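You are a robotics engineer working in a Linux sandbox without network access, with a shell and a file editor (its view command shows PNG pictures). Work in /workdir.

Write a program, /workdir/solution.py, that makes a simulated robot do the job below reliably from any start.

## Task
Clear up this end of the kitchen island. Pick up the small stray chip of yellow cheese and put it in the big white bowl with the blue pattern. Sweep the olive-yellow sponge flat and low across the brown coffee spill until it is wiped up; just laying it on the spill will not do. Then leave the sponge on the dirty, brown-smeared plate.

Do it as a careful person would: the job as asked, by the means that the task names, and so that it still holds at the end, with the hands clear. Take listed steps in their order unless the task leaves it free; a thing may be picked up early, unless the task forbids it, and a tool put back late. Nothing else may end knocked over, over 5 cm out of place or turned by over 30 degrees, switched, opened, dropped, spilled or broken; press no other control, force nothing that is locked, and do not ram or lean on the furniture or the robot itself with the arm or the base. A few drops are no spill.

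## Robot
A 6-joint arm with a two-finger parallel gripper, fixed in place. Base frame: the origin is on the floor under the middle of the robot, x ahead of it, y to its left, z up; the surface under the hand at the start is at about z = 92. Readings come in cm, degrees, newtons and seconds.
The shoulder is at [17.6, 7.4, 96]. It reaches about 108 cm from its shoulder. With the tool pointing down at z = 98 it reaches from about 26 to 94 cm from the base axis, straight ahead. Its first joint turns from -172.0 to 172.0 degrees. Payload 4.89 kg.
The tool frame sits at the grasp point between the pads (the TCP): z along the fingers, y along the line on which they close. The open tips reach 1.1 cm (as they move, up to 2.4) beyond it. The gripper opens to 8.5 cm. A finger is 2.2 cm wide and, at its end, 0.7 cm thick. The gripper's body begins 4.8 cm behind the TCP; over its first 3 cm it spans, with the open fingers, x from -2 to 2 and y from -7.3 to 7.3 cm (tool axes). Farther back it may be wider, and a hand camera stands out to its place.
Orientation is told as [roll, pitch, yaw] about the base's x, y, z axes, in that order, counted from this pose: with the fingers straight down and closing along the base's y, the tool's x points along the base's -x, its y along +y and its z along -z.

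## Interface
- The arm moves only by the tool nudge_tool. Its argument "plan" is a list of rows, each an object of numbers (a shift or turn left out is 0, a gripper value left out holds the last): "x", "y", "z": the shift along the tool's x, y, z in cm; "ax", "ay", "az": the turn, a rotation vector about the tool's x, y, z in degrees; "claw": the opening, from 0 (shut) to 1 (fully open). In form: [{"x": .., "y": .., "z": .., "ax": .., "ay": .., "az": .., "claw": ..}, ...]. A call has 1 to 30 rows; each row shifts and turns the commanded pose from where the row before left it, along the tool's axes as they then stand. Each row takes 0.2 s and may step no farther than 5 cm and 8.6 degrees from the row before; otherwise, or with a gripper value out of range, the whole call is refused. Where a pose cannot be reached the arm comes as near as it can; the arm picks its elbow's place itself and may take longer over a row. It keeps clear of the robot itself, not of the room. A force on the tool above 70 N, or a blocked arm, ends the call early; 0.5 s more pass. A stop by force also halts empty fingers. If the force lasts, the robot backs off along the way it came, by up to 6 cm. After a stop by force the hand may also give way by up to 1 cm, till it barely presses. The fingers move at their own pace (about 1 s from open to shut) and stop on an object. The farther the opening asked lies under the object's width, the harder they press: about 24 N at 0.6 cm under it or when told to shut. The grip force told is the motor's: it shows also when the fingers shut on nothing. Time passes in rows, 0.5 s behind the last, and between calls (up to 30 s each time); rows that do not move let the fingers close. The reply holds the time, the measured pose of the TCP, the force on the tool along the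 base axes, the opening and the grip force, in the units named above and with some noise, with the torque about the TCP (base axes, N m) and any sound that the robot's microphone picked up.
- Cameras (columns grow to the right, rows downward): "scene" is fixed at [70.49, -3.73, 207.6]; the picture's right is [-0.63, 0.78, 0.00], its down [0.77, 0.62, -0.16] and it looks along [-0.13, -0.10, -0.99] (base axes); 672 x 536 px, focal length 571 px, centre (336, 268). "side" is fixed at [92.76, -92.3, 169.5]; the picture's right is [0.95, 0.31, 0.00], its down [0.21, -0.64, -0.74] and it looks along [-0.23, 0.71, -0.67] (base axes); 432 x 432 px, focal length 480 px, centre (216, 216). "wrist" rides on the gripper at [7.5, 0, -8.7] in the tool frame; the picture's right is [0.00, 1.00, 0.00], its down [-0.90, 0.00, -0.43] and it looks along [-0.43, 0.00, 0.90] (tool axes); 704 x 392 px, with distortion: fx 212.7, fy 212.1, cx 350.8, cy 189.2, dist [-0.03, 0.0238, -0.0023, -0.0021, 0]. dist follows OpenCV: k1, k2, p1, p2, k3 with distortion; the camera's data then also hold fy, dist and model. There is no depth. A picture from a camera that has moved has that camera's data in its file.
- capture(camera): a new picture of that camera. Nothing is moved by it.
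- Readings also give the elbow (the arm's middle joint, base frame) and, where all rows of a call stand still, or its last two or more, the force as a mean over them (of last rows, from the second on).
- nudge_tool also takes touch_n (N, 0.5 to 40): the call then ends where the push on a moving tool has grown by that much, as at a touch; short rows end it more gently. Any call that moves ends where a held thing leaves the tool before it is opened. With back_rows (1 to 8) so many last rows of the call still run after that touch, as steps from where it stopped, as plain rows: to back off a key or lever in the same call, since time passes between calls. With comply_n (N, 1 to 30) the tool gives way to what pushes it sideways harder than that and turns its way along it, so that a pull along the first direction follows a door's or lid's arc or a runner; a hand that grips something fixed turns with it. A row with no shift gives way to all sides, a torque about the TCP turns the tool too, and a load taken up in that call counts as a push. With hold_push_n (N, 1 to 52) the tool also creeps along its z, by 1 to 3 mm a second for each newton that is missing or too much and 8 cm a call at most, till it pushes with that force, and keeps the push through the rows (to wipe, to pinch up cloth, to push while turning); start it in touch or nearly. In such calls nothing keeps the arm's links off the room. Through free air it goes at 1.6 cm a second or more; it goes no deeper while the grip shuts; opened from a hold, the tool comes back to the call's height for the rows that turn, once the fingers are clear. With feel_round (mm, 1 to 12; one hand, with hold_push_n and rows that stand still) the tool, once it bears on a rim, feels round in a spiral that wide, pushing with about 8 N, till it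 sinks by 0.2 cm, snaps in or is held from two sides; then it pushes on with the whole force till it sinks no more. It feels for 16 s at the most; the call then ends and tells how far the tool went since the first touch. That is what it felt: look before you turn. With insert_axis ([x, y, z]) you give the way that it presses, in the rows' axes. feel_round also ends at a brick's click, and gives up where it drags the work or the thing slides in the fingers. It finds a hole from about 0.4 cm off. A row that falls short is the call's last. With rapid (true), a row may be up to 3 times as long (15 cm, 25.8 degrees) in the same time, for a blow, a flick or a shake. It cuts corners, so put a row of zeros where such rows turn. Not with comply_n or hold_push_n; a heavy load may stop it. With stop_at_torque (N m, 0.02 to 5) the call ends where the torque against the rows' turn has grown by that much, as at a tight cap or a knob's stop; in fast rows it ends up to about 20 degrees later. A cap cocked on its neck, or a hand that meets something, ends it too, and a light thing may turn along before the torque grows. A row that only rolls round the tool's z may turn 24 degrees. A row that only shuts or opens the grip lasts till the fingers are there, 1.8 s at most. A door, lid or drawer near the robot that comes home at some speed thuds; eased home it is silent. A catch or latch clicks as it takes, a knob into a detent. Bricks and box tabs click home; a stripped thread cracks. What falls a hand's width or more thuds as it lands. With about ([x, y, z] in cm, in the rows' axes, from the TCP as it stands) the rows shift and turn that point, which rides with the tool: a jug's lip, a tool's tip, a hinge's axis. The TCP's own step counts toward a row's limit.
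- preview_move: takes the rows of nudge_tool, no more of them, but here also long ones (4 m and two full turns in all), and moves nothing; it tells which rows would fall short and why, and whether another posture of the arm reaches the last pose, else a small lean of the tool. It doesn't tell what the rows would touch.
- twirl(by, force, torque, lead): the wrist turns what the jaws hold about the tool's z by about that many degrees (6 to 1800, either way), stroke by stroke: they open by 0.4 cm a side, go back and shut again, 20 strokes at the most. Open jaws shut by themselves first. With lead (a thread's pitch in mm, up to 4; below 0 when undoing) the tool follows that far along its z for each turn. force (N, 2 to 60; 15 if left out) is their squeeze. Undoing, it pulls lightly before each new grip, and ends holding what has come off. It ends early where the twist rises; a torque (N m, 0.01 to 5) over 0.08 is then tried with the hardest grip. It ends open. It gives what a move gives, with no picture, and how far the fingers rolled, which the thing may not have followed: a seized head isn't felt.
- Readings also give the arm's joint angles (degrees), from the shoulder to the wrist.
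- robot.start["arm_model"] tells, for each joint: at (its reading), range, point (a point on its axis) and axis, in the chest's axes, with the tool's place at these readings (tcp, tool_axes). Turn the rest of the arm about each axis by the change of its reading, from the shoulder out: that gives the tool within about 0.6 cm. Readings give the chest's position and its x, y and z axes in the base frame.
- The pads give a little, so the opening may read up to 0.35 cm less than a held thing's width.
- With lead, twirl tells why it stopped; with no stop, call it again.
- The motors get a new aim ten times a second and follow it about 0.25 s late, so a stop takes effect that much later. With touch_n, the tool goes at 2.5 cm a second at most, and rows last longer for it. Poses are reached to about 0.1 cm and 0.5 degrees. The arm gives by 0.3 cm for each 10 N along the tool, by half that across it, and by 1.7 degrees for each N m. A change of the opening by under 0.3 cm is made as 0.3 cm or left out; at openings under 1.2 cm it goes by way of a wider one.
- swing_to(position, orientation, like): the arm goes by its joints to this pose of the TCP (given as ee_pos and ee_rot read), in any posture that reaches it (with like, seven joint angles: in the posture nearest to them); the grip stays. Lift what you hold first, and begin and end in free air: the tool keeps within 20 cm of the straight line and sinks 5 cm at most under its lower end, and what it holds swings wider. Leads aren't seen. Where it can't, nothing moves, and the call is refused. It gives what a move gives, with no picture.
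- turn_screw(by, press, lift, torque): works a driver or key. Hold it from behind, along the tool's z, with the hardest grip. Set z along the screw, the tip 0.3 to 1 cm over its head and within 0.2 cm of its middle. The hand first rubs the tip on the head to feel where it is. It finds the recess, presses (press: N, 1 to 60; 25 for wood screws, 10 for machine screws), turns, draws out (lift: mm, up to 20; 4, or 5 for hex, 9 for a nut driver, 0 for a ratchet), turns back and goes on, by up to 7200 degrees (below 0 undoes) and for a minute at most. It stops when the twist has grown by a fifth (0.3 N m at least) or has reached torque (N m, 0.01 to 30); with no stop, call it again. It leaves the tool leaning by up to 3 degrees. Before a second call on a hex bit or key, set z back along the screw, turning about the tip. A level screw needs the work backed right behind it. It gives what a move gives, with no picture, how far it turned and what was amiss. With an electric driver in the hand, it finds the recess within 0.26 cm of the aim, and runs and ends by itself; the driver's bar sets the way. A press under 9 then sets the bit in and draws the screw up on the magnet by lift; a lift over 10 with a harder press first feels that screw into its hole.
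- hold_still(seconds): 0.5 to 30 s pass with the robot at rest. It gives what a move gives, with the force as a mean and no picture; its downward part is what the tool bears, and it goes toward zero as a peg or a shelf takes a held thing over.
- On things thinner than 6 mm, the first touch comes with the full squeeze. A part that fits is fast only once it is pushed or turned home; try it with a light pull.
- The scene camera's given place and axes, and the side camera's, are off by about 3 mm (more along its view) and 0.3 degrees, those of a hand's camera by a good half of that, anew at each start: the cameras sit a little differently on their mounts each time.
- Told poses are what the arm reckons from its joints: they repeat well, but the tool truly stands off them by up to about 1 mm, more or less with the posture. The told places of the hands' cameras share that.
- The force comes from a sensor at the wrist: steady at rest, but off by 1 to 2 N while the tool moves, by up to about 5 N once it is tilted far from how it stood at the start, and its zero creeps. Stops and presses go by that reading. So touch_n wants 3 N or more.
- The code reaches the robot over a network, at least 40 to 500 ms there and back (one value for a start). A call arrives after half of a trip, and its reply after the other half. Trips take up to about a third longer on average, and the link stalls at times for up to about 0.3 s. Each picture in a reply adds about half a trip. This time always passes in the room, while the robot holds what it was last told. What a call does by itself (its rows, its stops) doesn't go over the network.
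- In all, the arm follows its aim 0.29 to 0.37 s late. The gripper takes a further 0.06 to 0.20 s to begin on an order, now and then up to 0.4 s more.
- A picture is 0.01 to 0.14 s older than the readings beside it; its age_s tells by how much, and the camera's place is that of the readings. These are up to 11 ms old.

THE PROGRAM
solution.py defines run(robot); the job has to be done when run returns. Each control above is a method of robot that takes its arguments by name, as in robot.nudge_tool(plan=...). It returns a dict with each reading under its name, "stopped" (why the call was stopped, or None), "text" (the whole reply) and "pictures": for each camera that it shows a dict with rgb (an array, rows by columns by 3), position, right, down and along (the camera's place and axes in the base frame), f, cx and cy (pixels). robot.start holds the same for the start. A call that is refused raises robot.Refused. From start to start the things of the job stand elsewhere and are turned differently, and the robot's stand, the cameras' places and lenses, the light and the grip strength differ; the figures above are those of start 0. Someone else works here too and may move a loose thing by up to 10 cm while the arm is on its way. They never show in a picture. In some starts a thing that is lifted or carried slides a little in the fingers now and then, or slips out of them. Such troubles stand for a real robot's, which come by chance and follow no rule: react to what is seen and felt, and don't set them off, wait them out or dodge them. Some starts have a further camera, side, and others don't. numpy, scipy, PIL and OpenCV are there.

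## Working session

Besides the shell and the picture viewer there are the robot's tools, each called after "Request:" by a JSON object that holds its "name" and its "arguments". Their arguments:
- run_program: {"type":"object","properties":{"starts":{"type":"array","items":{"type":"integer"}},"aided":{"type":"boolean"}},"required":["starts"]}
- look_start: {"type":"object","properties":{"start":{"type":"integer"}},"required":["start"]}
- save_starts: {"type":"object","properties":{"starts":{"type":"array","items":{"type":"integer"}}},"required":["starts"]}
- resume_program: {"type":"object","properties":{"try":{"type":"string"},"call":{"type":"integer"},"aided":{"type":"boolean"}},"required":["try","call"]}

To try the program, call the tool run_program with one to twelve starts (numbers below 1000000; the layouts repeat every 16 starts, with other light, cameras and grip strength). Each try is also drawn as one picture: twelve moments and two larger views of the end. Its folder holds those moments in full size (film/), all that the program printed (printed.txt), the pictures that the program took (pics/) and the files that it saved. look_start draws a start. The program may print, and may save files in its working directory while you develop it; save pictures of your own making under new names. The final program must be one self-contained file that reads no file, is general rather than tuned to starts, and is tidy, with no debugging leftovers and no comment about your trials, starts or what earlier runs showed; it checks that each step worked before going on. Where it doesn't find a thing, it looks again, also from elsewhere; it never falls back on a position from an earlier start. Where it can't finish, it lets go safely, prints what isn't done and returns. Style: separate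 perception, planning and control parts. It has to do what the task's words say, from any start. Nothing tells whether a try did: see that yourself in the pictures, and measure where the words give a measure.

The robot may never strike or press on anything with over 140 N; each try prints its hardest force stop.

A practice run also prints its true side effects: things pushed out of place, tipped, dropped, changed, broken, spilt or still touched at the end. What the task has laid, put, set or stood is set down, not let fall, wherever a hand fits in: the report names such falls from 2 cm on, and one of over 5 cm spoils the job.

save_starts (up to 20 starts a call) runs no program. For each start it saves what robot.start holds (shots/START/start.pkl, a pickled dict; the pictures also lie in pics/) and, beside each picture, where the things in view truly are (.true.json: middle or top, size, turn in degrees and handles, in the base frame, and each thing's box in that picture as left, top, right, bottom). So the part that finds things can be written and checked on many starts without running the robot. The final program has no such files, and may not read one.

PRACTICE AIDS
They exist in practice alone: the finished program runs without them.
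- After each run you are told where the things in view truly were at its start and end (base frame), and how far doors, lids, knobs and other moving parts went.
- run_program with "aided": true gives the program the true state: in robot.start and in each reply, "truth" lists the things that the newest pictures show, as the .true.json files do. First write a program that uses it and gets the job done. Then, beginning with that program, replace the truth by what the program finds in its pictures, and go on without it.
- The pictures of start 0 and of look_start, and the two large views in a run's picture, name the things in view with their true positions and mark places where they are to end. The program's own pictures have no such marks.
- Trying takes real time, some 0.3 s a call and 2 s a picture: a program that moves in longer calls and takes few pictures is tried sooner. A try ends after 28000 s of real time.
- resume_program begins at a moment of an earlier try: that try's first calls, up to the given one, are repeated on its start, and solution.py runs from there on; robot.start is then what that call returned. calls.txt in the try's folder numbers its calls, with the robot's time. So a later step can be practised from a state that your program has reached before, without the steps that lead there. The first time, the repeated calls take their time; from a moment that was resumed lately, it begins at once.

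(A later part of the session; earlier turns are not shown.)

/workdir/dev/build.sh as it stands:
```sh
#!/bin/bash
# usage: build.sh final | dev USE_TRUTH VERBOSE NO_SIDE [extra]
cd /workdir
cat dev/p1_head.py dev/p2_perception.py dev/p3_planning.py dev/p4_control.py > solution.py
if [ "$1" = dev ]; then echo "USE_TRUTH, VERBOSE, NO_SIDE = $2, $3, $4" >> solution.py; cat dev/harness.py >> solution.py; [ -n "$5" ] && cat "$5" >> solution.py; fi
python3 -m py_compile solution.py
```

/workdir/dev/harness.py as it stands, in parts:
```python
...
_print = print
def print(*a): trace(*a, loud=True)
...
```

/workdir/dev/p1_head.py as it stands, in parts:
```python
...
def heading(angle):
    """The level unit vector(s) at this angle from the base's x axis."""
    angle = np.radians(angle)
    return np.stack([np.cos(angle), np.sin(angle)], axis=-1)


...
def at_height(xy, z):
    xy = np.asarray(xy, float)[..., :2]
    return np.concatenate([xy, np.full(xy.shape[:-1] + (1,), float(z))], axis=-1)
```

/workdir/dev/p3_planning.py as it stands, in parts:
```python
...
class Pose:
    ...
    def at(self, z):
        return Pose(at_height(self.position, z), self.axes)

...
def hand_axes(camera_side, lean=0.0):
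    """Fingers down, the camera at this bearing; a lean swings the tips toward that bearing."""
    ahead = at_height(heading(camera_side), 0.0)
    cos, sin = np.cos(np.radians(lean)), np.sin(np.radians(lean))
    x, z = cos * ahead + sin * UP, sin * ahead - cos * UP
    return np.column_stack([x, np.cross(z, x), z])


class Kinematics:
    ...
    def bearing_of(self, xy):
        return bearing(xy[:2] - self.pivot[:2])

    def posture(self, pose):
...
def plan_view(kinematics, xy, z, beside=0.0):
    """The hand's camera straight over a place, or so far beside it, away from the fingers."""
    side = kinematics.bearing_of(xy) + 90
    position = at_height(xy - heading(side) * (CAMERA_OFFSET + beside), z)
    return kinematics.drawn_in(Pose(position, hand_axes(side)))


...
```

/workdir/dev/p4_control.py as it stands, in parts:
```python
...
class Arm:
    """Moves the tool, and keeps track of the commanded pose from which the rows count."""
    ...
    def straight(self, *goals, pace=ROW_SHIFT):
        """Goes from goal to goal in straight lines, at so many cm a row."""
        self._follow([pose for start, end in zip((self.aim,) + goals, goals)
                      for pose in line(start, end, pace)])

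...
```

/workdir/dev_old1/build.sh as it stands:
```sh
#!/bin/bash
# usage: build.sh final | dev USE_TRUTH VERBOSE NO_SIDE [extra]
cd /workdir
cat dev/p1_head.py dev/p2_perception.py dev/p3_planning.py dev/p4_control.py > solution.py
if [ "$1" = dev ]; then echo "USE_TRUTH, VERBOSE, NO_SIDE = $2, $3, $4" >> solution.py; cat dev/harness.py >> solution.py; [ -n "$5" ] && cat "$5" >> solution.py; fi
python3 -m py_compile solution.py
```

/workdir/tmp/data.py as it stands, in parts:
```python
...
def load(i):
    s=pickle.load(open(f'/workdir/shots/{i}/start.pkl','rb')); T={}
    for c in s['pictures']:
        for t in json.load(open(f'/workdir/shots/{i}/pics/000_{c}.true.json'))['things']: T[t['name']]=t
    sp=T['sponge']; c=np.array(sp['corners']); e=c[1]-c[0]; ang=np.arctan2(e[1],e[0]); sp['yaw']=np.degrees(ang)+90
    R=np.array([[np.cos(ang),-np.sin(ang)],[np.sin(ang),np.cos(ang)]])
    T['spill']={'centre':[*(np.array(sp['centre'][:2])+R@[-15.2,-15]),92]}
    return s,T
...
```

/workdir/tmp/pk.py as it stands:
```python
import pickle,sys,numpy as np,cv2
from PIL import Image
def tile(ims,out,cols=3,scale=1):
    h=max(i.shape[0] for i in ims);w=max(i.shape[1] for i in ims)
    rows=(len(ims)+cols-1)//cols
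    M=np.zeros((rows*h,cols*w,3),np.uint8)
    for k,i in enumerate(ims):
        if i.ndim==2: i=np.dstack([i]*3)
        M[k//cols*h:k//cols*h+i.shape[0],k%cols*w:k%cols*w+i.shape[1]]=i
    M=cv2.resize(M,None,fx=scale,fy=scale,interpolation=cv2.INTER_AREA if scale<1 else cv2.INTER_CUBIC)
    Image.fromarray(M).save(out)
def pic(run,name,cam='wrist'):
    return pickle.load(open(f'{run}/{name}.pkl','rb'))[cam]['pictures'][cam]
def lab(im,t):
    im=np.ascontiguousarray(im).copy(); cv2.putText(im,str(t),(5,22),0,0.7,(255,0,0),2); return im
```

Request:
{"name": "run_program", "arguments": {"starts": [100,101,102,103,104,105,106,107,108,109,110,111], "aided": true}}

```text
start 100: the program ran to its end; ended at 146 s after 83 calls; force stops 0; side effects: none; picture: runs/010_start100/film.png
truly, at the start (base frame, cm): hard cheese middle [49.8, -55.5, 93.0], turned -23.0 degrees; patterned bowl middle [97.9, -33.6, 96.3], turned -170.0 degrees; sponge middle [70.0, -5.0, 93.6]; supper plate middle [54.4, -1.3, 93.0], turned -78.0 degrees
truly, at the end (base frame, cm): hard cheese middle [95.6, -33.0, 93.6], turned -107.0 degrees; patterned bowl middle [97.9, -33.6, 96.3], turned -170.0 degrees; sponge middle [54.7, -1.3, 94.5]; supper plate middle [54.4, -1.3, 93.0], turned -78.0 degrees
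   sight plate 340 err [-7.5   4.96]   doubt 4.60
Done: cheese in the bowl, spill wiped up, sponge on the plate.
calls 83 time 145.3

start 101: the program ran to its end; ended at 215 s after 113 calls; force stops 0; side effects: none; picture: runs/010_start101/film.png
truly, at the start (base frame, cm): hard cheese middle [60.2, -54.5, 93.0], turned 82.0 degrees; patterned bowl middle [99.5, -44.4, 96.3], turned 101.0 degrees; sponge middle [65.0, -5.0, 93.6]; supper plate middle [44.8, 15.7, 93.0], turned 35.0 degrees
truly, at the end (base frame, cm): hard cheese middle [96.8, -43.3, 93.6], turned 68.0 degrees; patterned bowl middle [99.5, -44.4, 96.3], turned 101.0 degrees; sponge middle [45.0, 15.5, 94.5]; supper plate middle [44.8, 15.7, 93.0], turned 35.0 degrees
   truth 10 hard cheese [60.2, -54.5, 93.0] -> [52.6, -57.2, 93.0] 0
Setback: the cheese no longer shows where it was
28 ['pick_up', 'rise'] 5 t 49.8 [52.65, -57.16, 106.14] [0.3, 0.1, 174.1] F [0.8, -1.4, 0.3] gap 1.24 0.2 q 58.6 124.7 stopped in row 4: the held thing left the tool; the commanded pose is now the measured one 
Setback: stopped in row 4: the held thing left the tool; the commanded pose is now the measured one
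Done: cheese in the bowl, spill wiped up, sponge on the plate.
calls 113 time 213.9

start 102: the program ran to its end; ended at 151 s after 82 calls; force stops 0; side effects: none; picture: runs/010_start102/film.png
truly, at the start (base frame, cm): hard cheese middle [75.5, -33.1, 93.0], turned -76.0 degrees; patterned bowl middle [92.8, -48.5, 96.3], turned 87.0 degrees; sponge middle [65.0, -5.0, 93.6]; supper plate middle [68.3, 13.6, 93.0], turned -100.0 degrees
truly, at the end (base frame, cm): hard cheese middle [93.2, -48.9, 93.6], turned -116.0 degrees; patterned bowl middle [92.8, -48.5, 96.3], turned 87.0 degrees; sponge middle [68.6, 13.5, 94.5]; supper plate middle [68.3, 13.6, 93.0], turned -100.0 degrees; ribbed mug middle [93.7, 6.9, 98.9], turned 35.0 degrees; wooden cooking spoon middle [97.4, 23.6, 109.7], turned -155.0 degrees; stoneware spoon jug middle [97.0, 25.0, 105.3], turned -160.0 degrees; black tray middle [97.0, 0.0, 92.8], turned 180.0 degrees; speckled mug middle [101.5, -5.4, 98.9], turned -125.0 degrees; wooden trivet middle [99.5, 26.0, 94.5], turned 180.0 degrees; terracotta trivet middle [99.5, 26.0, 92.9], turned 180.0 degrees
   sight plate 562 err [ 1.81 -3.  ]   doubt 1.91
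Done: cheese in the bowl, spill wiped up, sponge on the plate.
calls 82 time 150.3

start 103: the program ran to its end; ended at 141 s after 83 calls; force stops 0; side effects: none; picture: runs/010_start103/film.png
truly, at the start (base frame, cm): hard cheese middle [75.1, -44.3, 93.0], turned -88.0 degrees; patterned bowl middle [102.0, -43.8, 96.3], turned 72.0 degrees; sponge middle [70.0, -10.0, 93.6]; supper plate middle [68.2, 18.0, 93.0], turned 164.0 degrees
truly, at the end (base frame, cm): hard cheese middle [99.4, -42.5, 93.6], turned -111.0 degrees; patterned bowl middle [102.0, -43.8, 96.3], turned 72.0 degrees; sponge middle [68.0, 17.9, 94.5]; supper plate middle [68.2, 18.0, 93.0], turned 164.0 degrees; wooden cooking spoon middle [102.4, 18.6, 109.7], turned -155.0 degrees; ribbed mug middle [98.7, 1.9, 98.9], turned 35.0 degrees; stoneware spoon jug middle [102.0, 20.0, 105.3], turned -160.0 degrees; skimmer middle [106.9, 23.6, 110.6], turned 24.0 degrees; wooden trivet middle [104.5, 21.0, 94.5], turned -180.0 degrees; black tray middle [102.0, -5.0, 92.8], turned -180.0 degrees; terracotta trivet middle [104.5, 21.0, 92.9], turned -180.0 degrees
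truly, parts that move: pop-up plug slides from 0 (shut) to 6 (open) mm: 0 at the start, 0 to 0 on the way, 0 at the end
Done: cheese in the bowl, spill wiped up, sponge on the plate.
calls 83 time 140.7

start 104: the program ran to its end; ended at 164 s after 98 calls; force stops 0; side effects: none; picture: runs/010_start104/film.png
truly, at the start (base frame, cm): hard cheese middle [8.0, -71.2, 93.0], turned 147.0 degrees; patterned bowl middle [40.4, -88.3, 96.3], turned -40.0 degrees; sponge middle [38.9, -46.0, 93.6]; supper plate middle [38.0, -26.0, 93.0], turned -132.0 degrees
truly, at the end (base frame, cm): hard cheese middle [39.3, -86.1, 93.6], turned 115.0 degrees; patterned bowl middle [40.4, -88.3, 96.3], turned -40.0 degrees; sponge middle [38.4, -26.1, 94.5]; supper plate middle [38.0, -26.0, 93.0], turned -132.0 degrees
   truth 10 hard cheese [8.0, -71.2, 93.0] -> [1.1, -68.6, 93.0] 0
Setback: the cheese no longer shows where it was
Done: cheese in the bowl, spill wiped up, sponge on the plate.
calls 98 time 163.2

start 105: the program ran to its end; ended at 176 s after 96 calls; force stops 0; side effects: none; picture: runs/010_start105/film.png
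truly, at the start (base frame, cm): hard cheese middle [54.7, -42.9, 93.0], turned 130.0 degrees; patterned bowl middle [86.2, -42.0, 96.3], turned -44.0 degrees; sponge middle [65.0, 0.0, 93.6]; supper plate middle [59.2, 23.6, 93.0], turned -131.0 degrees
truly, at the end (base frame, cm): hard cheese middle [84.2, -41.4, 93.6], turned 66.0 degrees; patterned bowl middle [86.2, -42.0, 96.3], turned -44.0 degrees; sponge middle [59.4, 23.7, 94.5]; supper plate middle [59.2, 23.6, 93.0], turned -131.0 degrees; wooden cooking spoon middle [97.4, 28.6, 109.7], turned -155.0 degrees; ribbed mug middle [93.7, 11.9, 98.9], turned 35.0 degrees; stoneware spoon jug middle [97.0, 30.0, 105.3], turned -160.0 degrees; black tray middle [97.0, 5.0, 92.8], turned 180.0 degrees; skimmer middle [102.0, 33.5, 110.6], turned 24.0 degrees
truly, parts that move: pop-up plug slides from 0 (shut) to 6 (open) mm: 0 at the start, 0 to 0 on the way, 0 at the end
   truth 10 hard cheese [54.7, -42.9, 93.0] -> [49.6, -48.6, 93.0] 0
Setback: the cheese no longer shows where it was
Done: cheese in the bowl, spill wiped up, sponge on the plate.
calls 96 time 174.8

start 106: the program ran to its end; ended at 171 s after 100 calls; force stops 0; side effects: none; picture: runs/010_start106/film.png
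truly, at the start (base frame, cm): hard cheese middle [52.7, -50.7, 93.0], turned -179.0 degrees; patterned bowl middle [82.1, -37.7, 96.3], turned 77.0 degrees; sponge middle [65.0, 0.0, 93.6]; supper plate middle [41.9, 4.9, 93.0], turned -88.0 degrees
truly, at the end (base frame, cm): hard cheese middle [82.1, -37.7, 93.6], turned 67.0 degrees; patterned bowl middle [82.1, -37.7, 96.3], turned 77.0 degrees; sponge middle [42.2, 4.9, 94.5]; supper plate middle [41.9, 4.9, 93.0], turned -88.0 degrees
15 ['pick_up', 'rise'] 5 t 25.6 [52.61, -50.88, 106.82] [0.3, 0.0, -176.7] F [0.6, -0.7, -0.3] gap 1.25 0.1 q 69.0 118.1 stopped in row 5: the held thing left the tool; the commanded pose is now the measured one 
Setback: stopped in row 5: the held thing left the tool; the commanded pose is now the measured one
Done: cheese in the bowl, spill wiped up, sponge on the plate.
calls 100 time 170.2

start 107: the program ran to its end; ended at 154 s after 84 calls; force stops 0; side effects: none; picture: runs/010_start107/film.png
truly, at the start (base frame, cm): hard cheese middle [66.6, -35.3, 93.0], turned 107.0 degrees; patterned bowl middle [104.1, -37.8, 96.3], turned 117.0 degrees; sponge middle [65.0, 5.0, 93.6]; supper plate middle [56.1, 29.6, 93.0], turned -42.0 degrees
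truly, at the end (base frame, cm): hard cheese middle [100.9, -37.0, 93.6], turned 72.0 degrees; patterned bowl middle [104.1, -37.8, 96.3], turned 117.0 degrees; sponge middle [56.2, 29.7, 94.5]; supper plate middle [56.1, 29.6, 93.0], turned -42.0 degrees; wooden cooking spoon middle [97.4, 33.6, 109.7], turned -155.0 degrees; ribbed mug middle [93.7, 16.9, 98.9], turned 35.0 degrees; stoneware spoon jug middle [97.0, 35.0, 105.3], turned -160.0 degrees
truly, parts that move: pop-up plug slides from 0 (shut) to 6 (open) mm: 0 at the start, 0 to 0 on the way, 0 at the end
Done: cheese in the bowl, spill wiped up, sponge on the plate.
calls 84 time 153.2

start 108: the program ran to its end; ended at 82 s after 82 calls; force stops 0; side effects: none; picture: runs/010_start108/film.png
truly, at the start (base frame, cm): hard cheese middle [7.6, -82.8, 93.0], turned 123.0 degrees; patterned bowl middle [40.9, -100.4, 96.3], turned -6.0 degrees; sponge middle [49.5, -42.4, 93.6]; supper plate middle [48.1, -20.5, 93.0], turned -54.0 degrees
truly, at the end (base frame, cm): hard cheese middle [7.6, -82.8, 93.0], turned 123.0 degrees; patterned bowl middle [40.9, -100.4, 96.3], turned -6.0 degrees; sponge middle [49.5, -42.4, 93.6]; supper plate middle [48.1, -20.5, 93.0], turned -54.0 degrees
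Setback: the arm fell short of its goal
Setback: the arm fell short of its goal
Setback: the arm fell short of its goal
Setback: the arm fell short of its goal
Setback: the arm fell short of its goal
Setback: the arm fell short of its goal
Setback: the arm fell short of its goal
Setback: the arm fell short of its goal
Setback: the arm fell short of its goal
Setback: the arm fell short of its goal
Setback: the arm fell short of its goal
Setback: the arm fell short of its goal
Setback: the arm fell short of its goal
Setback: the arm fell short of its goal
Setback: the arm fell short of its goal
Setback: the arm fell short of its goal
Setback: the arm fell short of its goal
Setback: the arm fell short of its goal
Setback: the arm fell short of its goal
Setback: the arm fell short of its goal
Setback: the arm fell short of its goal
Setback: the arm fell short of its goal
Setback: the arm fell short of its goal
Setback: the arm fell short of its goal
Setback: the arm fell short of its goal
Setback: the arm fell short of its goal
Setback: the arm fell short of its goal
Setback: the arm fell short of its goal
Setback: the arm fell short of its goal
Setback: the arm fell short of its goal
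Setback: the arm fell short of its goal
Setback: the arm fell short of its goal
Setback: the arm fell short of its goal
Setback: the arm fell short of its goal
Setback: the arm fell short of its goal
Setback: the arm fell short of its goal
Not done: the cheese isn't in the bowl; the spill isn't wiped up; the sponge isn't on the plate.
calls 82 time 81.2

start 109: the program ran to its end; ended at 146 s after 83 calls; force stops 0; side effects: none; picture: runs/010_start109/film.png
truly, at the start (base frame, cm): hard cheese middle [43.0, -57.9, 93.0], turned -83.0 degrees; patterned bowl middle [83.7, -38.4, 96.3], turned 130.0 degrees; sponge middle [65.0, -5.0, 93.6]; supper plate middle [44.7, 11.7, 93.0], turned -23.0 degrees
truly, at the end (base frame, cm): hard cheese middle [83.4, -38.4, 93.6], turned -113.0 degrees; patterned bowl middle [83.7, -38.4, 96.3], turned 130.0 degrees; sponge middle [44.7, 12.0, 94.5]; supper plate middle [44.7, 11.7, 93.0], turned -23.0 degrees
Done: cheese in the bowl, spill wiped up, sponge on the plate.
calls 83 time 145.4

start 110: the program ran to its end; ended at 144 s after 84 calls; force stops 0; side effects: none; picture: runs/010_start110/film.png
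truly, at the start (base frame, cm): hard cheese middle [60.5, -27.4, 93.0], turned -142.0 degrees; patterned bowl middle [93.7, -47.0, 96.3], turned 135.0 degrees; sponge middle [70.0, -5.0, 93.6]; supper plate middle [59.4, 21.3, 93.0], turned -165.0 degrees
truly, at the end (base frame, cm): hard cheese middle [94.0, -47.0, 93.6], turned 156.0 degrees; patterned bowl middle [93.7, -47.0, 96.3], turned 135.0 degrees; sponge middle [59.4, 21.2, 94.5]; supper plate middle [59.4, 21.3, 93.0], turned -165.0 degrees; wooden cooking spoon middle [102.4, 23.6, 109.7], turned -155.0 degrees; ribbed mug middle [98.7, 6.9, 98.9], turned 35.0 degrees
truly, parts that move: pop-up plug slides from 0 (shut) to 6 (open) mm: 0 at the start, 0 to 0 on the way, 0 at the end
Done: cheese in the bowl, spill wiped up, sponge on the plate.
calls 84 time 143.3

start 111: the program ran to its end; ended at 177 s after 83 calls; force stops 0; side effects: none; picture: runs/010_start111/film.png
truly, at the start (base frame, cm): hard cheese middle [71.0, -27.4, 93.0], turned 25.0 degrees; patterned bowl middle [89.6, -38.0, 96.3], turned 83.0 degrees; sponge middle [70.0, -5.0, 93.6]; supper plate middle [65.9, 15.8, 93.0], turned 66.0 degrees
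truly, at the end (base frame, cm): hard cheese middle [87.6, -37.2, 93.6], turned -21.0 degrees; patterned bowl middle [89.6, -38.0, 96.3], turned 83.0 degrees; sponge middle [65.8, 15.9, 94.5]; supper plate middle [65.9, 15.8, 93.0], turned 66.0 degrees; ribbed mug middle [98.7, 6.9, 98.9], turned 35.0 degrees; wooden cooking spoon middle [102.4, 23.6, 109.7], turned -155.0 degrees; stoneware spoon jug middle [102.0, 25.0, 105.3], turned -160.0 degrees; black tray middle [102.0, 0.0, 92.8], turned 180.0 degrees
truly, parts that move: pop-up plug slides from 0 (shut) to 6 (open) mm: 0 at the start, 0 to 0 on the way, 0 at the end
Done: cheese in the bowl, spill wiped up, sponge on the plate.
calls 83 time 174.6
```

```bash
cd /workdir && cut -c1-200 runs/010_start108/trace.txt | head -32; head -c 1500 runs/010_start108/calls.txt; echo; cut -c1-200 runs/010_start106/trace.txt | grep -v "sight \(bowl\|plate\|sponge\)" | sed -n 10,36p; grep truth runs/010_start101/trace.txt | head -4
```

```text
   sight bowl 715 err [-0.41 -0.58]   doubt 0.14
   sight bowl 212 none
   sight bowl 434 err [-0.16 -0.08]   doubt 0.23
   sight plate 715 err [-0.36 -1.48]   doubt 0.51
   sight plate 212 none
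   sight plate 434 err [-0.11  0.52]   doubt 0.62
   sight sponge 715 err [-0.3 -1.3] dyaw 0.5 (8.6, 5.6, 3.2) doubt 0.58
   sight sponge 212 none
   sight sponge 434 err [0.18 0.12] dyaw 2.0 (8.6, 5.6, 3.2) doubt 0.59
   sight cheese 715 err [-0.13 -0.89] dyaw -3.0 (2.6, 2.4, 2.0) doubt 0.44
   sight cheese 212 err [ 0.1  -0.02] dyaw -3.0 (2.6, 2.4, 2.0) doubt 0.61
   sight cheese 434 err [-0.26 -0.04] dyaw 7.5 (2.6, 2.4, 2.0) doubt 0.71
   sight spill 715 (array([ 27.8 , -44.02]), None, np.float64(0.61))
   sight spill 212 (array([ 28.45, -42.1 ]), None, np.float64(0.46))
   sight spill 434 (array([ 28.36, -41.73]), None, np.float64(0.51))
1 ['get_clear', 'rest'] 0 t 2.0 [-9.55, -55.2, 119.78] [0.0, 0.1, 0.1] F [0.1, 0.0, 0.1] gap 8.53 0.0 q 9.5 60.8  
2 ['look_closely', 'travel'] 29 t 3.2 [-9.34, -55.91, 119.45] [-0.1, 0.2, -5.8] F [0.3, -0.1, 0.0] gap 8.53 0.1 q 1.3 67.2  
Setback: the arm fell short of its goal
3 ['get_clear', 'rest'] 0 t 4.2 [-9.35, -55.89, 119.47] [-0.1, 0.1, -5.8] F [0.3, 0.0, 0.0] gap 8.53 0.0 q 1.4 67.1  
4 ['look_closely', 'travel'] 29 t 5.4 [-9.27, -56.07, 119.26] [-0.1, 0.2, -8.4] F [-0.2, 0.1, -0.3] gap 8.53 0.1 q 1.1 69.8  
Setback: the arm fell short of its goal
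5 ['get_clear', 'rest'] 0 t 6.4 [-9.28, -56.06, 119.26] [-0.1, 0.2, -8.4] F [-0.3, 0.4, -0.4] gap 8.53 0.0 q 1.1 69.8  
6 ['look_closely', 'travel'] 28 t 7.5 [-9.09, -56.31, 119.09] [-0.5, -0.1, -11.0] F [0.0, 0.9, 0.1] gap 8.53 0.0 q 3.3 72.6  
Setback: the arm fell short of its goal
7 ['get_clear', 'rest'] 0 t 8.6 [-9.09, -56.3, 119.09] [-0.5, -0.1, -10.9] F [0.1, 0.9, 0.0] gap 8.53 0.0 q 3.3 72.5  
8 ['look_closely', 'travel'] 28 t 9.7 [-9.06, -56.49, 118.87] [-0.5, -0.1, -13.6] F [-0.2, -0.2, -0.4] gap 8.53 0.1 q 1.3 75.4  
Setback: the arm fell short of its goal
9 ['get_clear', 'rest'] 0 t 10.8 [-9.06, -56.49, 118.88] [-0.5, -0.1, -13.6] F [-0.2, -0.1, -0.3] gap 8.53 0.0 q 1.3 75.3  
10 ['look_closely', 'travel'] 28 t 11.9 [-8.93, -56.67, 118.72] [-0.5, -0.1, -16.0] F [-0.1, -0.2, 0.2] gap 8.53 0.0 q 1.1 78.0  
Setback: the arm fell short of its goal
11 ['get_clear', 'rest'] 0 t 13.0 [-8.93, -56.67, 118.72] [-0.5, -0.1, -16.0] F [0.0, -0.1, 0.1] gap 8.53 0.1 q 1.1 78.0  
12 ['look_closely', 'travel'] 27 t 14.1 [-8.76, -56.88, 118.56] [-0.8, 0.1, -18.7] F [-0.2, -0.1, 0.1] gap 8.53 0.0 q 1.1 80.9  
1 2.0 s hold_still
2 3.2 s nudge_tool
3 4.2 s hold_still
4 5.4 s nudge_tool
5 6.4 s hold_still
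6 7.5 s nudge_tool
7 8.6 s hold_still
8 9.7 s nudge_tool
9 10.8 s hold_still
10 11.9 s nudge_tool
11 13.0 s hold_still
12 14.1 s nudge_tool
13 15.2 s hold_still
14 17.9 s nudge_tool
15 18.9 s hold_still
16 19.9 s nudge_tool
17 20.9 s hold_still
18 21.8 s nudge_tool
19 22.9 s hold_still
20 23.8 s nudge_tool
21 24.9 s hold_still
22 26.0 s nudge_tool
23 27.1 s hold_still
24 28.0 s nudge_tool
25 29.0 s hold_still
26 29.9 s nudge_tool
27 31.0 s hold_still
28 31.9 s nudge_tool
29 33.0 s hold_still
30 33.9 s nudge_tool
31 35.0 s hold_still
32 35.9 s nudge_tool
33 36.9 s hold_still
34 37.9 s nudge_tool
35 38.9 s hold_still
36 39.8 s nudge_tool
37 40.9 s hold_still
38 42.4 s nudge_tool
39 42.4 s capture
40 42.5 s capture
41 42.6 s capture
42 43.9 s hold_still
43 44.8 s nudge_tool
44 45.9 s hold_still
45 47.0 s nudge_tool
46 48.0 s hold_still
47 49.0 s nudge_tool
48 50.0 s hold_still
49 51.0 s nudge_tool
50 52.0 s hold_still
51 52.9 s nudge_tool
52 54.0 s hold_still
53 54.9 s nudge_tool
54 56.0 s hold_still
55 56.9 s nudge_tool
56 58.0 s hold_still
57 58.9 s nudge_tool
58 59.9 s hold_still
59 60.9 s nudge_tool
60 61.9 s hold_still
61 62.8 s nudge_tool
62 63.9 s hold_still
63 64.9 s nudge_tool
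64 66.0 s hold_still
65 66.9 s nudge_tool
66 67.9 s hold_still
67 68.9 s nudge_tool
68 69.9 s hold_still
69 71.1 s nudge_tool
70 72.2 s hold_still
71 73.1 s nudge_tool
72 74.2 s hold_still
73 75.1 s nudg
   sight cheese 212 err [-0.17 -0.19] dyaw 2.0 (2.4, 2.0, 2.6) doubt 0.15
6 ['pick_up', 'set_gap'] 1 t 8.9 [46.84, -55.12, 107.06] [0.2, 0.1, -137.0] F [0.4, -0.8, -0.6] gap 5.25 0.1 q 69.4 72.2  
7 ['pick_up', 'travel'] 8 t 11.3 [52.61, -50.87, 107.02] [0.3, 0.0, -176.8] F [-0.1, -0.6, -0.6] gap 5.25 0.1 q 68.7 118.1  
8 ['pick_up', 'travel'] 17 t 15.5 [52.6, -50.87, 99.84] [0.2, 0.0, -176.7] F [0.1, -0.7, 0.4] gap 5.25 0.2 q 76.8 118.1  
9 ['settle', 'rest'] 0 t 16.6 [52.61, -50.87, 99.85] [0.2, 0.0, -176.7] F [-0.4, -0.7, 0.3] gap 5.25 0.0 q 76.8 118.1  
   sight cheese 212 err [ 0.32 -0.15] dyaw 2.0 (2.6, 2.4, 2.0) doubt 0.14
11 ['pick_up', 'feel_toward'] 15 t 20.5 [52.62, -50.91, 94.92] [0.2, 0.0, -176.7] F [-0.6, -0.2, -0.1] gap 5.25 0.1 q 81.2 118.1  
   sight cheese 212 err [ 0.15 -0.12] dyaw 0.5 (2.6, 2.4, 2.0) doubt 0.20
13 ['pick_up', 'set_gap'] 1 t 22.3 [52.62, -50.91, 94.92] [0.2, 0.0, -176.7] F [-0.5, 0.0, 0.1] gap 2.38 38.7 q 81.2 118.1  
14 ['rise', 'straight'] 5 t 24.1 [52.58, -50.89, 99.94] [0.2, 0.0, -176.7] F [0.5, -0.2, -0.5] gap 2.38 38.9 q 76.7 118.1  
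15 ['pick_up', 'rise'] 5 t 25.6 [52.61, -50.88, 106.82] [0.3, 0.0, -176.7] F [0.6, -0.7, -0.3] gap 1.25 0.1 q 69.0 118.1 stopped in row 5: the held thing left the tool; the commanded pose is now the m
Setback: stopped in row 5: the held thing left the tool; the commanded pose is now the measured one
16 ['get_clear', 'rest'] 0 t 26.7 [52.61, -50.89, 106.8] [0.2, 0.0, -176.7] F [0.6, -0.9, -0.5] gap 1.25 0.0 q 68.9 118.1  
17 ['release', 'set_gap'] 1 t 28.1 [52.61, -50.88, 106.81] [0.2, 0.0, -176.7] F [0.6, -0.9, -0.2] gap 3.14 0.1 q 68.9 118.1  
18 ['look_closely', 'travel'] 8 t 30.5 [47.04, -55.98, 106.99] [0.5, -0.2, -137.2] F [1.2, -0.3, 0.6] gap 3.14 0.0 q 68.2 72.3  
   truth 19 hard cheese [52.7, -50.7, 93.0] -> [52.3, -52.3, 93.0] 0
   sight cheese 212 err [-0.12 -0.13] dyaw -1.0 (2.6, 2.0, 2.4) doubt 0.14
   sight cheese 212 err [-0.12 -0.13] dyaw -1.0 (2.6, 2.0, 2.4) doubt 0.14
22 ['pick_up', 'set_gap'] 1 t 32.5 [47.07, -55.97, 106.98] [0.5, -0.3, -137.2] F [1.3, -0.5, 0.5] gap 5.25 0.1 q 68.2 72.4  
23 ['pick_up', 'travel'] 4 t 34.1 [52.16, -52.39, 106.96] [0.5, -0.4, -128.9] F [1.1, -1.2, -0.4] gap 5.25 0.1 q 67.3 69.3  
24 ['pick_up', 'travel'] 17 t 38.3 [52.14, -52.43, 99.76] [0.5, -0.3, -128.9] F [0.3, -0.1, 0.3] gap 5.25 0.0 q 75.5 69.3  
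25 ['settle', 'rest'] 0 t 39.4 [52.14, -52.43, 99.77] [0.5, -0.3, -128.9] F [0.3, 0.3, 0.6] gap 5.25 0.0 q 75.5 69.3  
   sight cheese 212 err [0.18 0.16] dyaw -1.0 (2.6, 2.4, 2.0) doubt 0.12
27 ['pick_up', 'feel_toward'] 15 t 43.3 [52.18, -52.49, 94.8] [0.5, -0.3, -128.9] F [0.8, -0.9, 0.1] gap 5.25 0.0 q 79.8 69.3  
   sight cheese 212 err [0.27 0.33] dyaw -1.0 (2.6, 2.4, 2.0) doubt 0.17
29 ['pick_up', 'set_gap'] 1 t 45.0 [52.18, -52.49, 94.81] [0.5, -0.3, -128.9] F [0.6, -1.1, 0.6] gap 2.57 38.9 q 79.8 69.3  
30 ['rise', 'straight'] 5 t 46.8 [52.17, -52.47, 99.82] [0.0, -0.1, -128.9] F [0.1, -1.2, -0.5] gap 2.57 38.9 q 74.8 69.2  
   truth 10 hard cheese [60.2, -54.5, 93.0] -> [52.6, -57.2, 93.0] 0
   truth 46 hard cheese [53.0, -57.5, 93.0] -> [93.2, -42.0, 105.0] 30
   truth 55 hard cheese [93.2, -42.0, 105.0] -> [96.8, -43.3, 93.6] 0
   truth 76 sponge [65.0, -5.0, 93.6] -> [45.8, -28.5, 107.8] 
```

View /workdir/runs/010_start108/film.png

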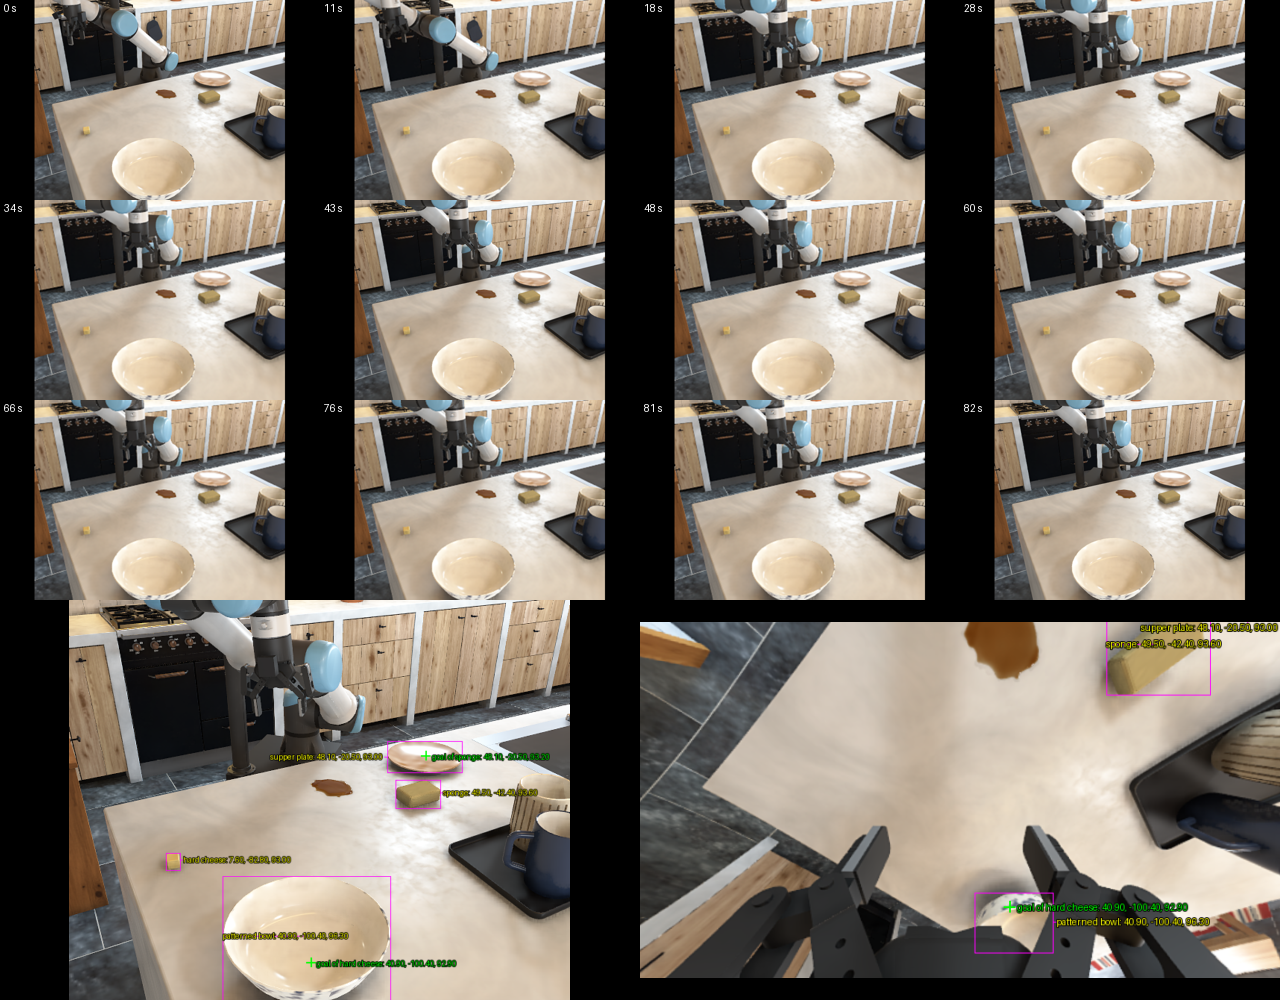

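Request:
{"name": "save_starts", "arguments": {"starts": [108,124,140,156,172,188,204,220,120,136,152,168,114,130,146,162,60,76,92,236]}}

```text
shots/108: start.pkl, pics/000_scene.true.json, pics/000_wrist.true.json, pics/000_side.true.json
shots/124: start.pkl, pics/000_scene.true.json, pics/000_wrist.true.json, pics/000_side.true.json
shots/140: start.pkl, pics/000_scene.true.json, pics/000_wrist.true.json, pics/000_side.true.json
shots/156: start.pkl, pics/000_scene.true.json, pics/000_wrist.true.json, pics/000_side.true.json
shots/172: start.pkl, pics/000_scene.true.json, pics/000_wrist.true.json, pics/000_side.true.json
shots/188: start.pkl, pics/000_scene.true.json, pics/000_wrist.true.json, pics/000_side.true.json
shots/204: start.pkl, pics/000_scene.true.json, pics/000_wrist.true.json, pics/000_side.true.json
shots/220: start.pkl, pics/000_scene.true.json, pics/000_wrist.true.json, pics/000_side.true.json
shots/120: start.pkl, pics/000_scene.true.json, pics/000_wrist.true.json, pics/000_side.true.json
shots/136: start.pkl, pics/000_scene.true.json, pics/000_wrist.true.json, pics/000_side.true.json
shots/152: start.pkl, pics/000_scene.true.json, pics/000_wrist.true.json, pics/000_side.true.json
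shots/168: start.pkl, pics/000_scene.true.json, pics/000_wrist.true.json, pics/000_side.true.json
shots/114: start.pkl, pics/000_scene.true.json, pics/000_wrist.true.json, pics/000_side.true.json
shots/130: start.pkl, pics/000_scene.true.json, pics/000_wrist.true.json, pics/000_side.true.json
shots/146: start.pkl, pics/000_scene.true.json, pics/000_wrist.true.json, pics/000_side.true.json
shots/162: start.pkl, pics/000_scene.true.json, pics/000_wrist.true.json, pics/000_side.true.json
shots/60: start.pkl, pics/000_scene.true.json, pics/000_wrist.true.json, pics/000_side.true.json
shots/76: start.pkl, pics/000_scene.true.json, pics/000_wrist.true.json, pics/000_side.true.json
shots/92: start.pkl, pics/000_scene.true.json, pics/000_wrist.true.json, pics/000_side.true.json
shots/236: start.pkl, pics/000_scene.true.json, pics/000_wrist.true.json, pics/000_side.true.json
```

```bash
cd /workdir && python3 - <<'E'
import pickle,glob,numpy as np
np.set_printoptions(precision=1,suppress=True,linewidth=200)
ids=sorted(int(p.split('/')[1]) for p in glob.glob('shots/*/start.pkl'))
Q=[]
for i in ids:
    s=pickle.load(open(f'shots/{i}/start.pkl','rb')); q=s['joint angles']; Q.append(q)
    if i>=60 or i%16==12 or q[5]<0 or q[3]<40: print(i,np.array(q),s['ee_pos'],list(s['pictures']),s['elbow'])
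print(np.min(Q,0),np.max(Q,0))
s=pickle.load(open(f'shots/108/start.pkl','rb')); m=s['arm_model']
for k in m: print(k,np.array(m[k]).tolist())
E
```

```text
12 [-107.7   -1.4    0.    83.4   82.    90.  -107.7] [4.22, -49.61, 119.73] ['scene', 'wrist', 'side'] [7.01, 0.71, 138.52]
28 [-68.2  -7.6   0.   77.8  70.1  90.  -68.2] [33.76, -33.3, 127.24] ['scene', 'wrist', 'side'] [4.58, 5.51, 138.1]
44 [-119.7   49.7    0.     8.8  238.5  -90.    60.3] [-10.04, -55.14, 119.74] ['scene', 'wrist', 'side'] [-9.49, -28.51, 123.51]
60 [-93.6  -5.5   0.   79.8  74.2  90.  -93.6] [16.65, -44.38, 124.75] ['scene', 'wrist', 'side'] [6.99, 4.1, 138.33]
76 [-72.4  -7.9   0.   80.5  72.6  90.  -72.4] [31.34, -35.54, 125.62] ['scene', 'wrist', 'side'] [4.9, 5.8, 138.11]
92 [-91.5 -16.5   0.   82.4  66.1  89.9 -91.7] [18.58, -34.17, 128.61] ['scene', 'wrist', 'side'] [6.98, 11.98, 136.8]
108 [-119.2   49.3    0.     9.5  238.9  -90.1   60.8] [-9.55, -55.2, 119.78] ['scene', 'wrist', 'side'] [-9.1, -28.51, 123.72]
114 [-35.7 -11.3   0.   85.7  74.4  90.1 -35.7] [45.83, -12.16, 124.04] ['scene', 'wrist', 'side'] [-0.41, 5.41, 137.71]
120 [-57.7   3.1   0.   69.3  72.5  90.  -57.8] [43.85, -34.88, 126.04] ['scene', 'wrist', 'side'] [7.79, -1.6, 138.41]
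124 [-51.  -18.2   0.   78.   59.8  90.  -50.9] [35.68, -15.33, 131.92] ['scene', 'wrist', 'side'] [-1.81, 10.79, 136.4]
130 [-62.2 -12.7   0.   85.6  72.8  90.  -62.2] [35.63, -27.43, 124.84] ['scene', 'wrist', 'side'] [2.2, 8.6, 137.48]
136 [-124.    53.     0.     2.2  235.4  -89.9   56.1] [-14.29, -54.08, 119.74] ['scene', 'wrist', 'side'] [-12.39, -28.5, 121.59]
140 [-57.2  -8.1   0.   76.2  68.1  90.  -57.2] [39.17, -26.7, 128.46] ['scene', 'wrist', 'side'] [3.4, 5.42, 138.1]
146 [-41.9  -9.2   0.   77.9  68.7  90.  -41.9] [44.49, -16.53, 128.0] ['scene', 'wrist', 'side'] [1.38, 5.08, 137.91]
152 [-89.   -7.6   0.   89.   81.4  90.  -89. ] [20.16, -42.92, 119.79] ['scene', 'wrist', 'side'] [6.59, 5.61, 138.1]
156 [-52.8  -5.7   0.   80.3  74.7  90.  -52.8] [43.06, -26.58, 124.46] ['scene', 'wrist', 'side'] [4.01, 3.81, 138.29]
162 [-71.9  -5.7   0.   71.5  65.7  90.  -71.8] [31.66, -35.28, 130.15] ['scene', 'wrist', 'side'] [5.4, 4.2, 138.29]
168 [-106.9   -2.9    0.    84.7   82.    90.1 -107. ] [5.18, -48.56, 119.89] ['scene', 'wrist', 'side'] [7.3, 1.89, 138.4]
172 [-90.7 -16.5   0.   82.1  65.7  90.  -90.7] [18.97, -33.84, 128.75] ['scene', 'wrist', 'side'] [6.9, 12.0, 136.8]
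188 [-56.6   2.6   0.   69.5  72.1  90.  -56.6] [44.25, -33.71, 126.3] ['scene', 'wrist', 'side'] [7.58, -1.2, 138.49]
204 [-87.4  -6.    0.   67.6  61.6  90.  -87.4] [21.19, -39.45, 132.72] ['scene', 'wrist', 'side'] [6.5, 4.38, 138.3]
220 [-95.9   2.6   0.   69.   71.5  90.  -95.9] [14.3, -50.19, 126.71] ['scene', 'wrist', 'side'] [6.5, -2.01, 138.51]
236 [-46.8 -18.    0.   76.9  58.8  90.  -46.8] [36.58, -12.97, 132.5] ['scene', 'wrist', 'side'] [-2.48, 10.09, 136.4]
[-124.   -22.1    0.     2.2   58.6  -90.1 -110.8] [ 25.5  53.    0.   93.6 238.9  90.2  60.8]
at [-119.17, 49.33, 0.0, 9.49, 238.87, -90.13, 60.75]
range [[-170.0, 170.0], [-95.0, 112.0], [0.0, 0.0], [2.0, 164.0], [-66.0, 273.0], [-170.0, 170.0], [-175.0, 175.0]]
point [[6.0, 0.0, 0.0], [18.05, -6.73, 0.0], [18.05, -6.73, 0.0], [-9.1, -28.49, 27.7], [-25.45, -57.77, 48.0], [-14.36, -63.96, 48.0], [-9.51, -55.22, 37.99]]
axis [[0.0, 0.0, 1.0], [0.8731, -0.4875, 0.0], [0.0, 0.0, 0.0], [0.8731, -0.4875, 0.0], [-0.8731, 0.4875, 0.0], [-0.4875, -0.8731, 0.001], [-0.0025, 0.0003, -1.0]]
slides [False, False, False, False, False, False, False]
tcp [-9.55, -55.22, 23.78]
tool_axes [[-1.0, -0.0012, 0.0025], [-0.0012, 1.0, 0.0003], [-0.0025, 0.0003, -1.0]]
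```

```bash
cd /workdir && cat > tmp/x1.py <<'E'

def run(robot):
    arm = Arm(robot); K = arm.kinematics
    def swing(goal):
        s, _, _, _, yaw, roll = K.posture(goal)
        rpy = Rotation.from_matrix(goal.axes @ hand_axes(180).T).as_euler("xyz", degrees=True)
        try:
            r = robot.swing_to(position=goal.position.tolist(), orientation=rpy.tolist(), like=[s, 0, 0, 80, 80, yaw, roll])
            _print(goal.position, 'OK', r['text'][:700]); return True
        except robot.Refused as e: _print(goal.position, 'refused', e)
    p = arm.measured
    _print(K.posture(p), robot.start['joint angles'])
    b = K.bearing_of(p.position)
    for goal in (plan_view(K, K.pivot[:2] + 55 * heading(b + 25), 128), p, p.at(130), plan_view(K, K.pivot[:2] + 45 * heading(b + 50), 135)):
        if swing(goal): break
E
dev/build.sh dev 0 0 0 tmp/x1.py
```

```text
(no output)
```

Request:
{"name": "run_program", "arguments": {"starts": [108,136], "aided": true}}

```text
start 108: the program ran to its end; ended at 7 s after 1 calls; force stops 0; side effects: none; picture: runs/012_start108/film.png
truly, at the start (base frame, cm): hard cheese middle [7.6, -82.8, 93.0], turned 123.0 degrees; patterned bowl middle [40.9, -100.4, 96.3], turned -6.0 degrees; sponge middle [49.5, -42.4, 93.6]; supper plate middle [48.1, -20.5, 93.0], turned -54.0 degrees
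truly, at the end (base frame, cm): hard cheese middle [7.6, -82.8, 93.0], turned 123.0 degrees; patterned bowl middle [40.9, -100.4, 96.3], turned -6.0 degrees; sponge middle [49.5, -42.4, 93.6]; supper plate middle [48.1, -20.5, 93.0], turned -54.0 degrees
[-119.21   45.73   47.97    0.05   90.09 -119.31] [-119.2, 49.3, 0.0, 9.5, 238.9, -90.1, 60.8]
[  7.45 -55.5  128.  ] OK time_s: 6.7
ee_pos: [7.49, -55.46, 127.99]
ee_rot: [0.1, 0.3, -171.0]
ft_force: [0.6, 0.0, -0.2]
wrist_torque: [0.01, 0.09, 0.01]
finger_gap: 8.53
finger_force: 0.0
joint angles: [-102.6, 10.0, 0.0, 58.6, 68.5, 89.7, 68.4]
elbow: [5.09, -7.3, 137.9]
chest position: [-0.01, -0.01, 96.01]
chest axes: [[1.0, 0.0, 0.0], [0.0, 1.0, 0.0], [0.0, 0.0, 1.0]]

start 136: the program ran to its end; ended at 0 s after 4 calls; force stops 0; side effects: none; picture: runs/012_start136/film.png
truly, at the start (base frame, cm): hard cheese middle [8.0, -71.2, 93.0], turned 147.0 degrees; patterned bowl middle [40.4, -88.3, 96.3], turned -40.0 degrees; sponge middle [38.9, -46.0, 93.6]; supper plate middle [38.0, -26.0, 93.0], turned -132.0 degrees
truly, at the end (base frame, cm): hard cheese middle [8.0, -71.2, 93.0], turned 147.0 degrees; patterned bowl middle [40.4, -88.3, 96.3], turned -40.0 degrees; sponge middle [38.9, -46.0, 93.6]; supper plate middle [38.0, -26.0, 93.0], turned -132.0 degrees
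[-124.03   46.11   47.9     0.17   89.89 -123.93] [-124.0, 53.0, 0.0, 2.2, 235.4, -89.9, 56.1]
[  2.78 -55.42 128.  ] refused it found no way there; nothing moved
[-14.29 -54.08 119.74] refused it found no way there; nothing moved
[-14.29 -54.08 130.  ] refused it found no way there; nothing moved
[ 21.58 -42.88 135.  ] refused it found no way there; nothing moved
```

```bash
cd /workdir && cat > tmp/x1.py <<'E'

def run(robot):
    arm = Arm(robot); K = arm.kinematics
    def swing(goal, like=None):
        s, _, _, _, yaw, roll = K.posture(goal)
        rpy = Rotation.from_matrix(goal.axes @ hand_axes(180).T).as_euler("xyz", degrees=True)
        try:
            r = robot.swing_to(position=goal.position.tolist(), orientation=rpy.tolist(), like=like or [s, 0, 0, 80, 80, yaw, roll])
            arm.reading = r; arm.aim = arm.measured
            _print(goal.position, 'OK', r['time_s'], r['joint angles']); return True
        except robot.Refused as e: _print(goal.position, 'refused', e)
    p = arm.measured
    b = K.bearing_of(p.position)
    for radius, turn in ((48, 10), (42, 25), (36, 40), (48, 60)):
        arm.straight(Pose(at_height(K.pivot[:2] + radius * heading(b + turn), 122), p.axes))
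        here = arm.measured; q = arm.reading['joint angles']
        _print('at', here.position, q)
        if swing(plan_view(K, K.pivot[:2] + 55 * heading(b + turn + 15), 128)):
            if not swing(here, q): break
E
dev/build.sh dev 0 0 0 tmp/x1.py; python3 - <<'E'
import sys; sys.path.insert(0,'/workdir/tmp')
from pk import *
import glob
fs=sorted(glob.glob('/workdir/runs/012_start108/film/*')); print(fs[:3],len(fs))
ims=[np.array(Image.open(f).convert('RGB')) for f in fs[:12]]
tile(ims,'/workdir/tmp/a.png',cols=4,scale=0.5)
E
```

```text
['/workdir/runs/012_start108/film/00_0s.png', '/workdir/runs/012_start108/film/01_0s.png', '/workdir/runs/012_start108/film/02_0s.png'] 12
```

Request:
{"name": "run_program", "arguments": {"starts": [136,44], "aided": true}}

```text
start 136: the program ran to its end; ended at 18 s after 8 calls; force stops 0; side effects: none; picture: runs/013_start136/film.png
truly, at the start (base frame, cm): hard cheese middle [8.0, -71.2, 93.0], turned 147.0 degrees; patterned bowl middle [40.4, -88.3, 96.3], turned -40.0 degrees; sponge middle [38.9, -46.0, 93.6]; supper plate middle [38.0, -26.0, 93.0], turned -132.0 degrees
truly, at the end (base frame, cm): hard cheese middle [8.0, -71.2, 93.0], turned 147.0 degrees; patterned bowl middle [40.4, -88.3, 96.3], turned -40.0 degrees; sponge middle [38.9, -46.0, 93.6]; supper plate middle [38.0, -26.0, 93.0], turned -132.0 degrees
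at [-13.57 -53.61 119.84] [-123.7, 47.3, 0.0, 13.2, 240.7, -89.9, 56.4]
[  2.78 -55.42 128.  ] refused it found no way there; nothing moved
at [-13.58 -53.62 119.83] [-123.7, 47.4, 0.0, 13.2, 240.7, -89.9, 56.4]
[ 17.23 -54.36 128.  ] OK 8.1 [-92.3, 10.0, 0.0, 58.6, 68.6, 89.8, 68.4]
[-13.58 -53.62 119.83] OK 12.9 [-123.8, 47.2, 0.0, 13.5, 240.9, -89.6, 56.4]
at [-13.59 -53.65 119.83] [-123.8, 47.4, 0.0, 13.1, 240.7, -89.7, 56.4]
[ 30.91 -49.6  128.  ] OK 18.2 [-77.3, 10.0, 0.0, 58.5, 68.5, 89.9, 68.4]
[-13.59 -53.65 119.83] refused it found no way there; nothing moved

start 44: the program ran to its end; ended at 41 s after 11 calls; force stops 0; side effects: none; picture: runs/013_start44/film.png
truly, at the start (base frame, cm): hard cheese middle [7.6, -82.8, 93.0], turned 123.0 degrees; patterned bowl middle [40.9, -100.4, 96.3], turned -6.0 degrees; sponge middle [49.5, -42.4, 93.6]; supper plate middle [48.1, -20.5, 93.0], turned -54.0 degrees
truly, at the end (base frame, cm): hard cheese middle [7.6, -82.8, 93.0], turned 123.0 degrees; patterned bowl middle [40.9, -100.4, 96.3], turned -6.0 degrees; sponge middle [49.5, -42.4, 93.6]; supper plate middle [48.1, -20.5, 93.0], turned -54.0 degrees
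at [ -8.65 -54.21 120.01] [-118.9, 44.2, 0.0, 19.0, 243.1, -90.0, 61.1]
[  6.98 -55.52 128.  ] refused it found no way there; nothing moved
at [ -8.6  -54.19 120.  ] [-118.9, 44.0, 0.0, 19.3, 243.2, -90.0, 61.1]
[ 21.31 -53.38 128.  ] OK 8.5 [-88.0, 10.0, 0.0, 58.4, 68.4, 89.8, 68.0]
[ -8.6  -54.19 120.  ] OK 13.4 [-119.0, 44.2, 0.0, 19.0, 242.9, -89.7, 60.9]
at [ -8.49 -54.17 120.01] [-118.8, 43.7, 0.0, 19.8, 243.5, -89.9, 61.0]
[ 34.6  -47.61 128.  ] OK 19.9 [-72.9, 9.9, 0.0, 58.7, 68.7, 90.2, 68.4]
[ -8.49 -54.17 120.01] OK 27.8 [-118.7, 43.9, 0.0, 19.4, 243.2, -90.1, 61.0]
at [ -8.5  -54.12 120.01] [-118.8, 43.7, 0.0, 19.7, 243.4, -90.1, 60.9]
[ 49.15 -34.96 128.  ] OK 34.8 [-53.0, 10.0, 0.0, 58.5, 68.6, 89.8, 68.1]
[ -8.5  -54.12 120.01] OK 40.6 [-118.8, 43.7, 0.0, 19.9, 243.4, -90.0, 60.8]
```

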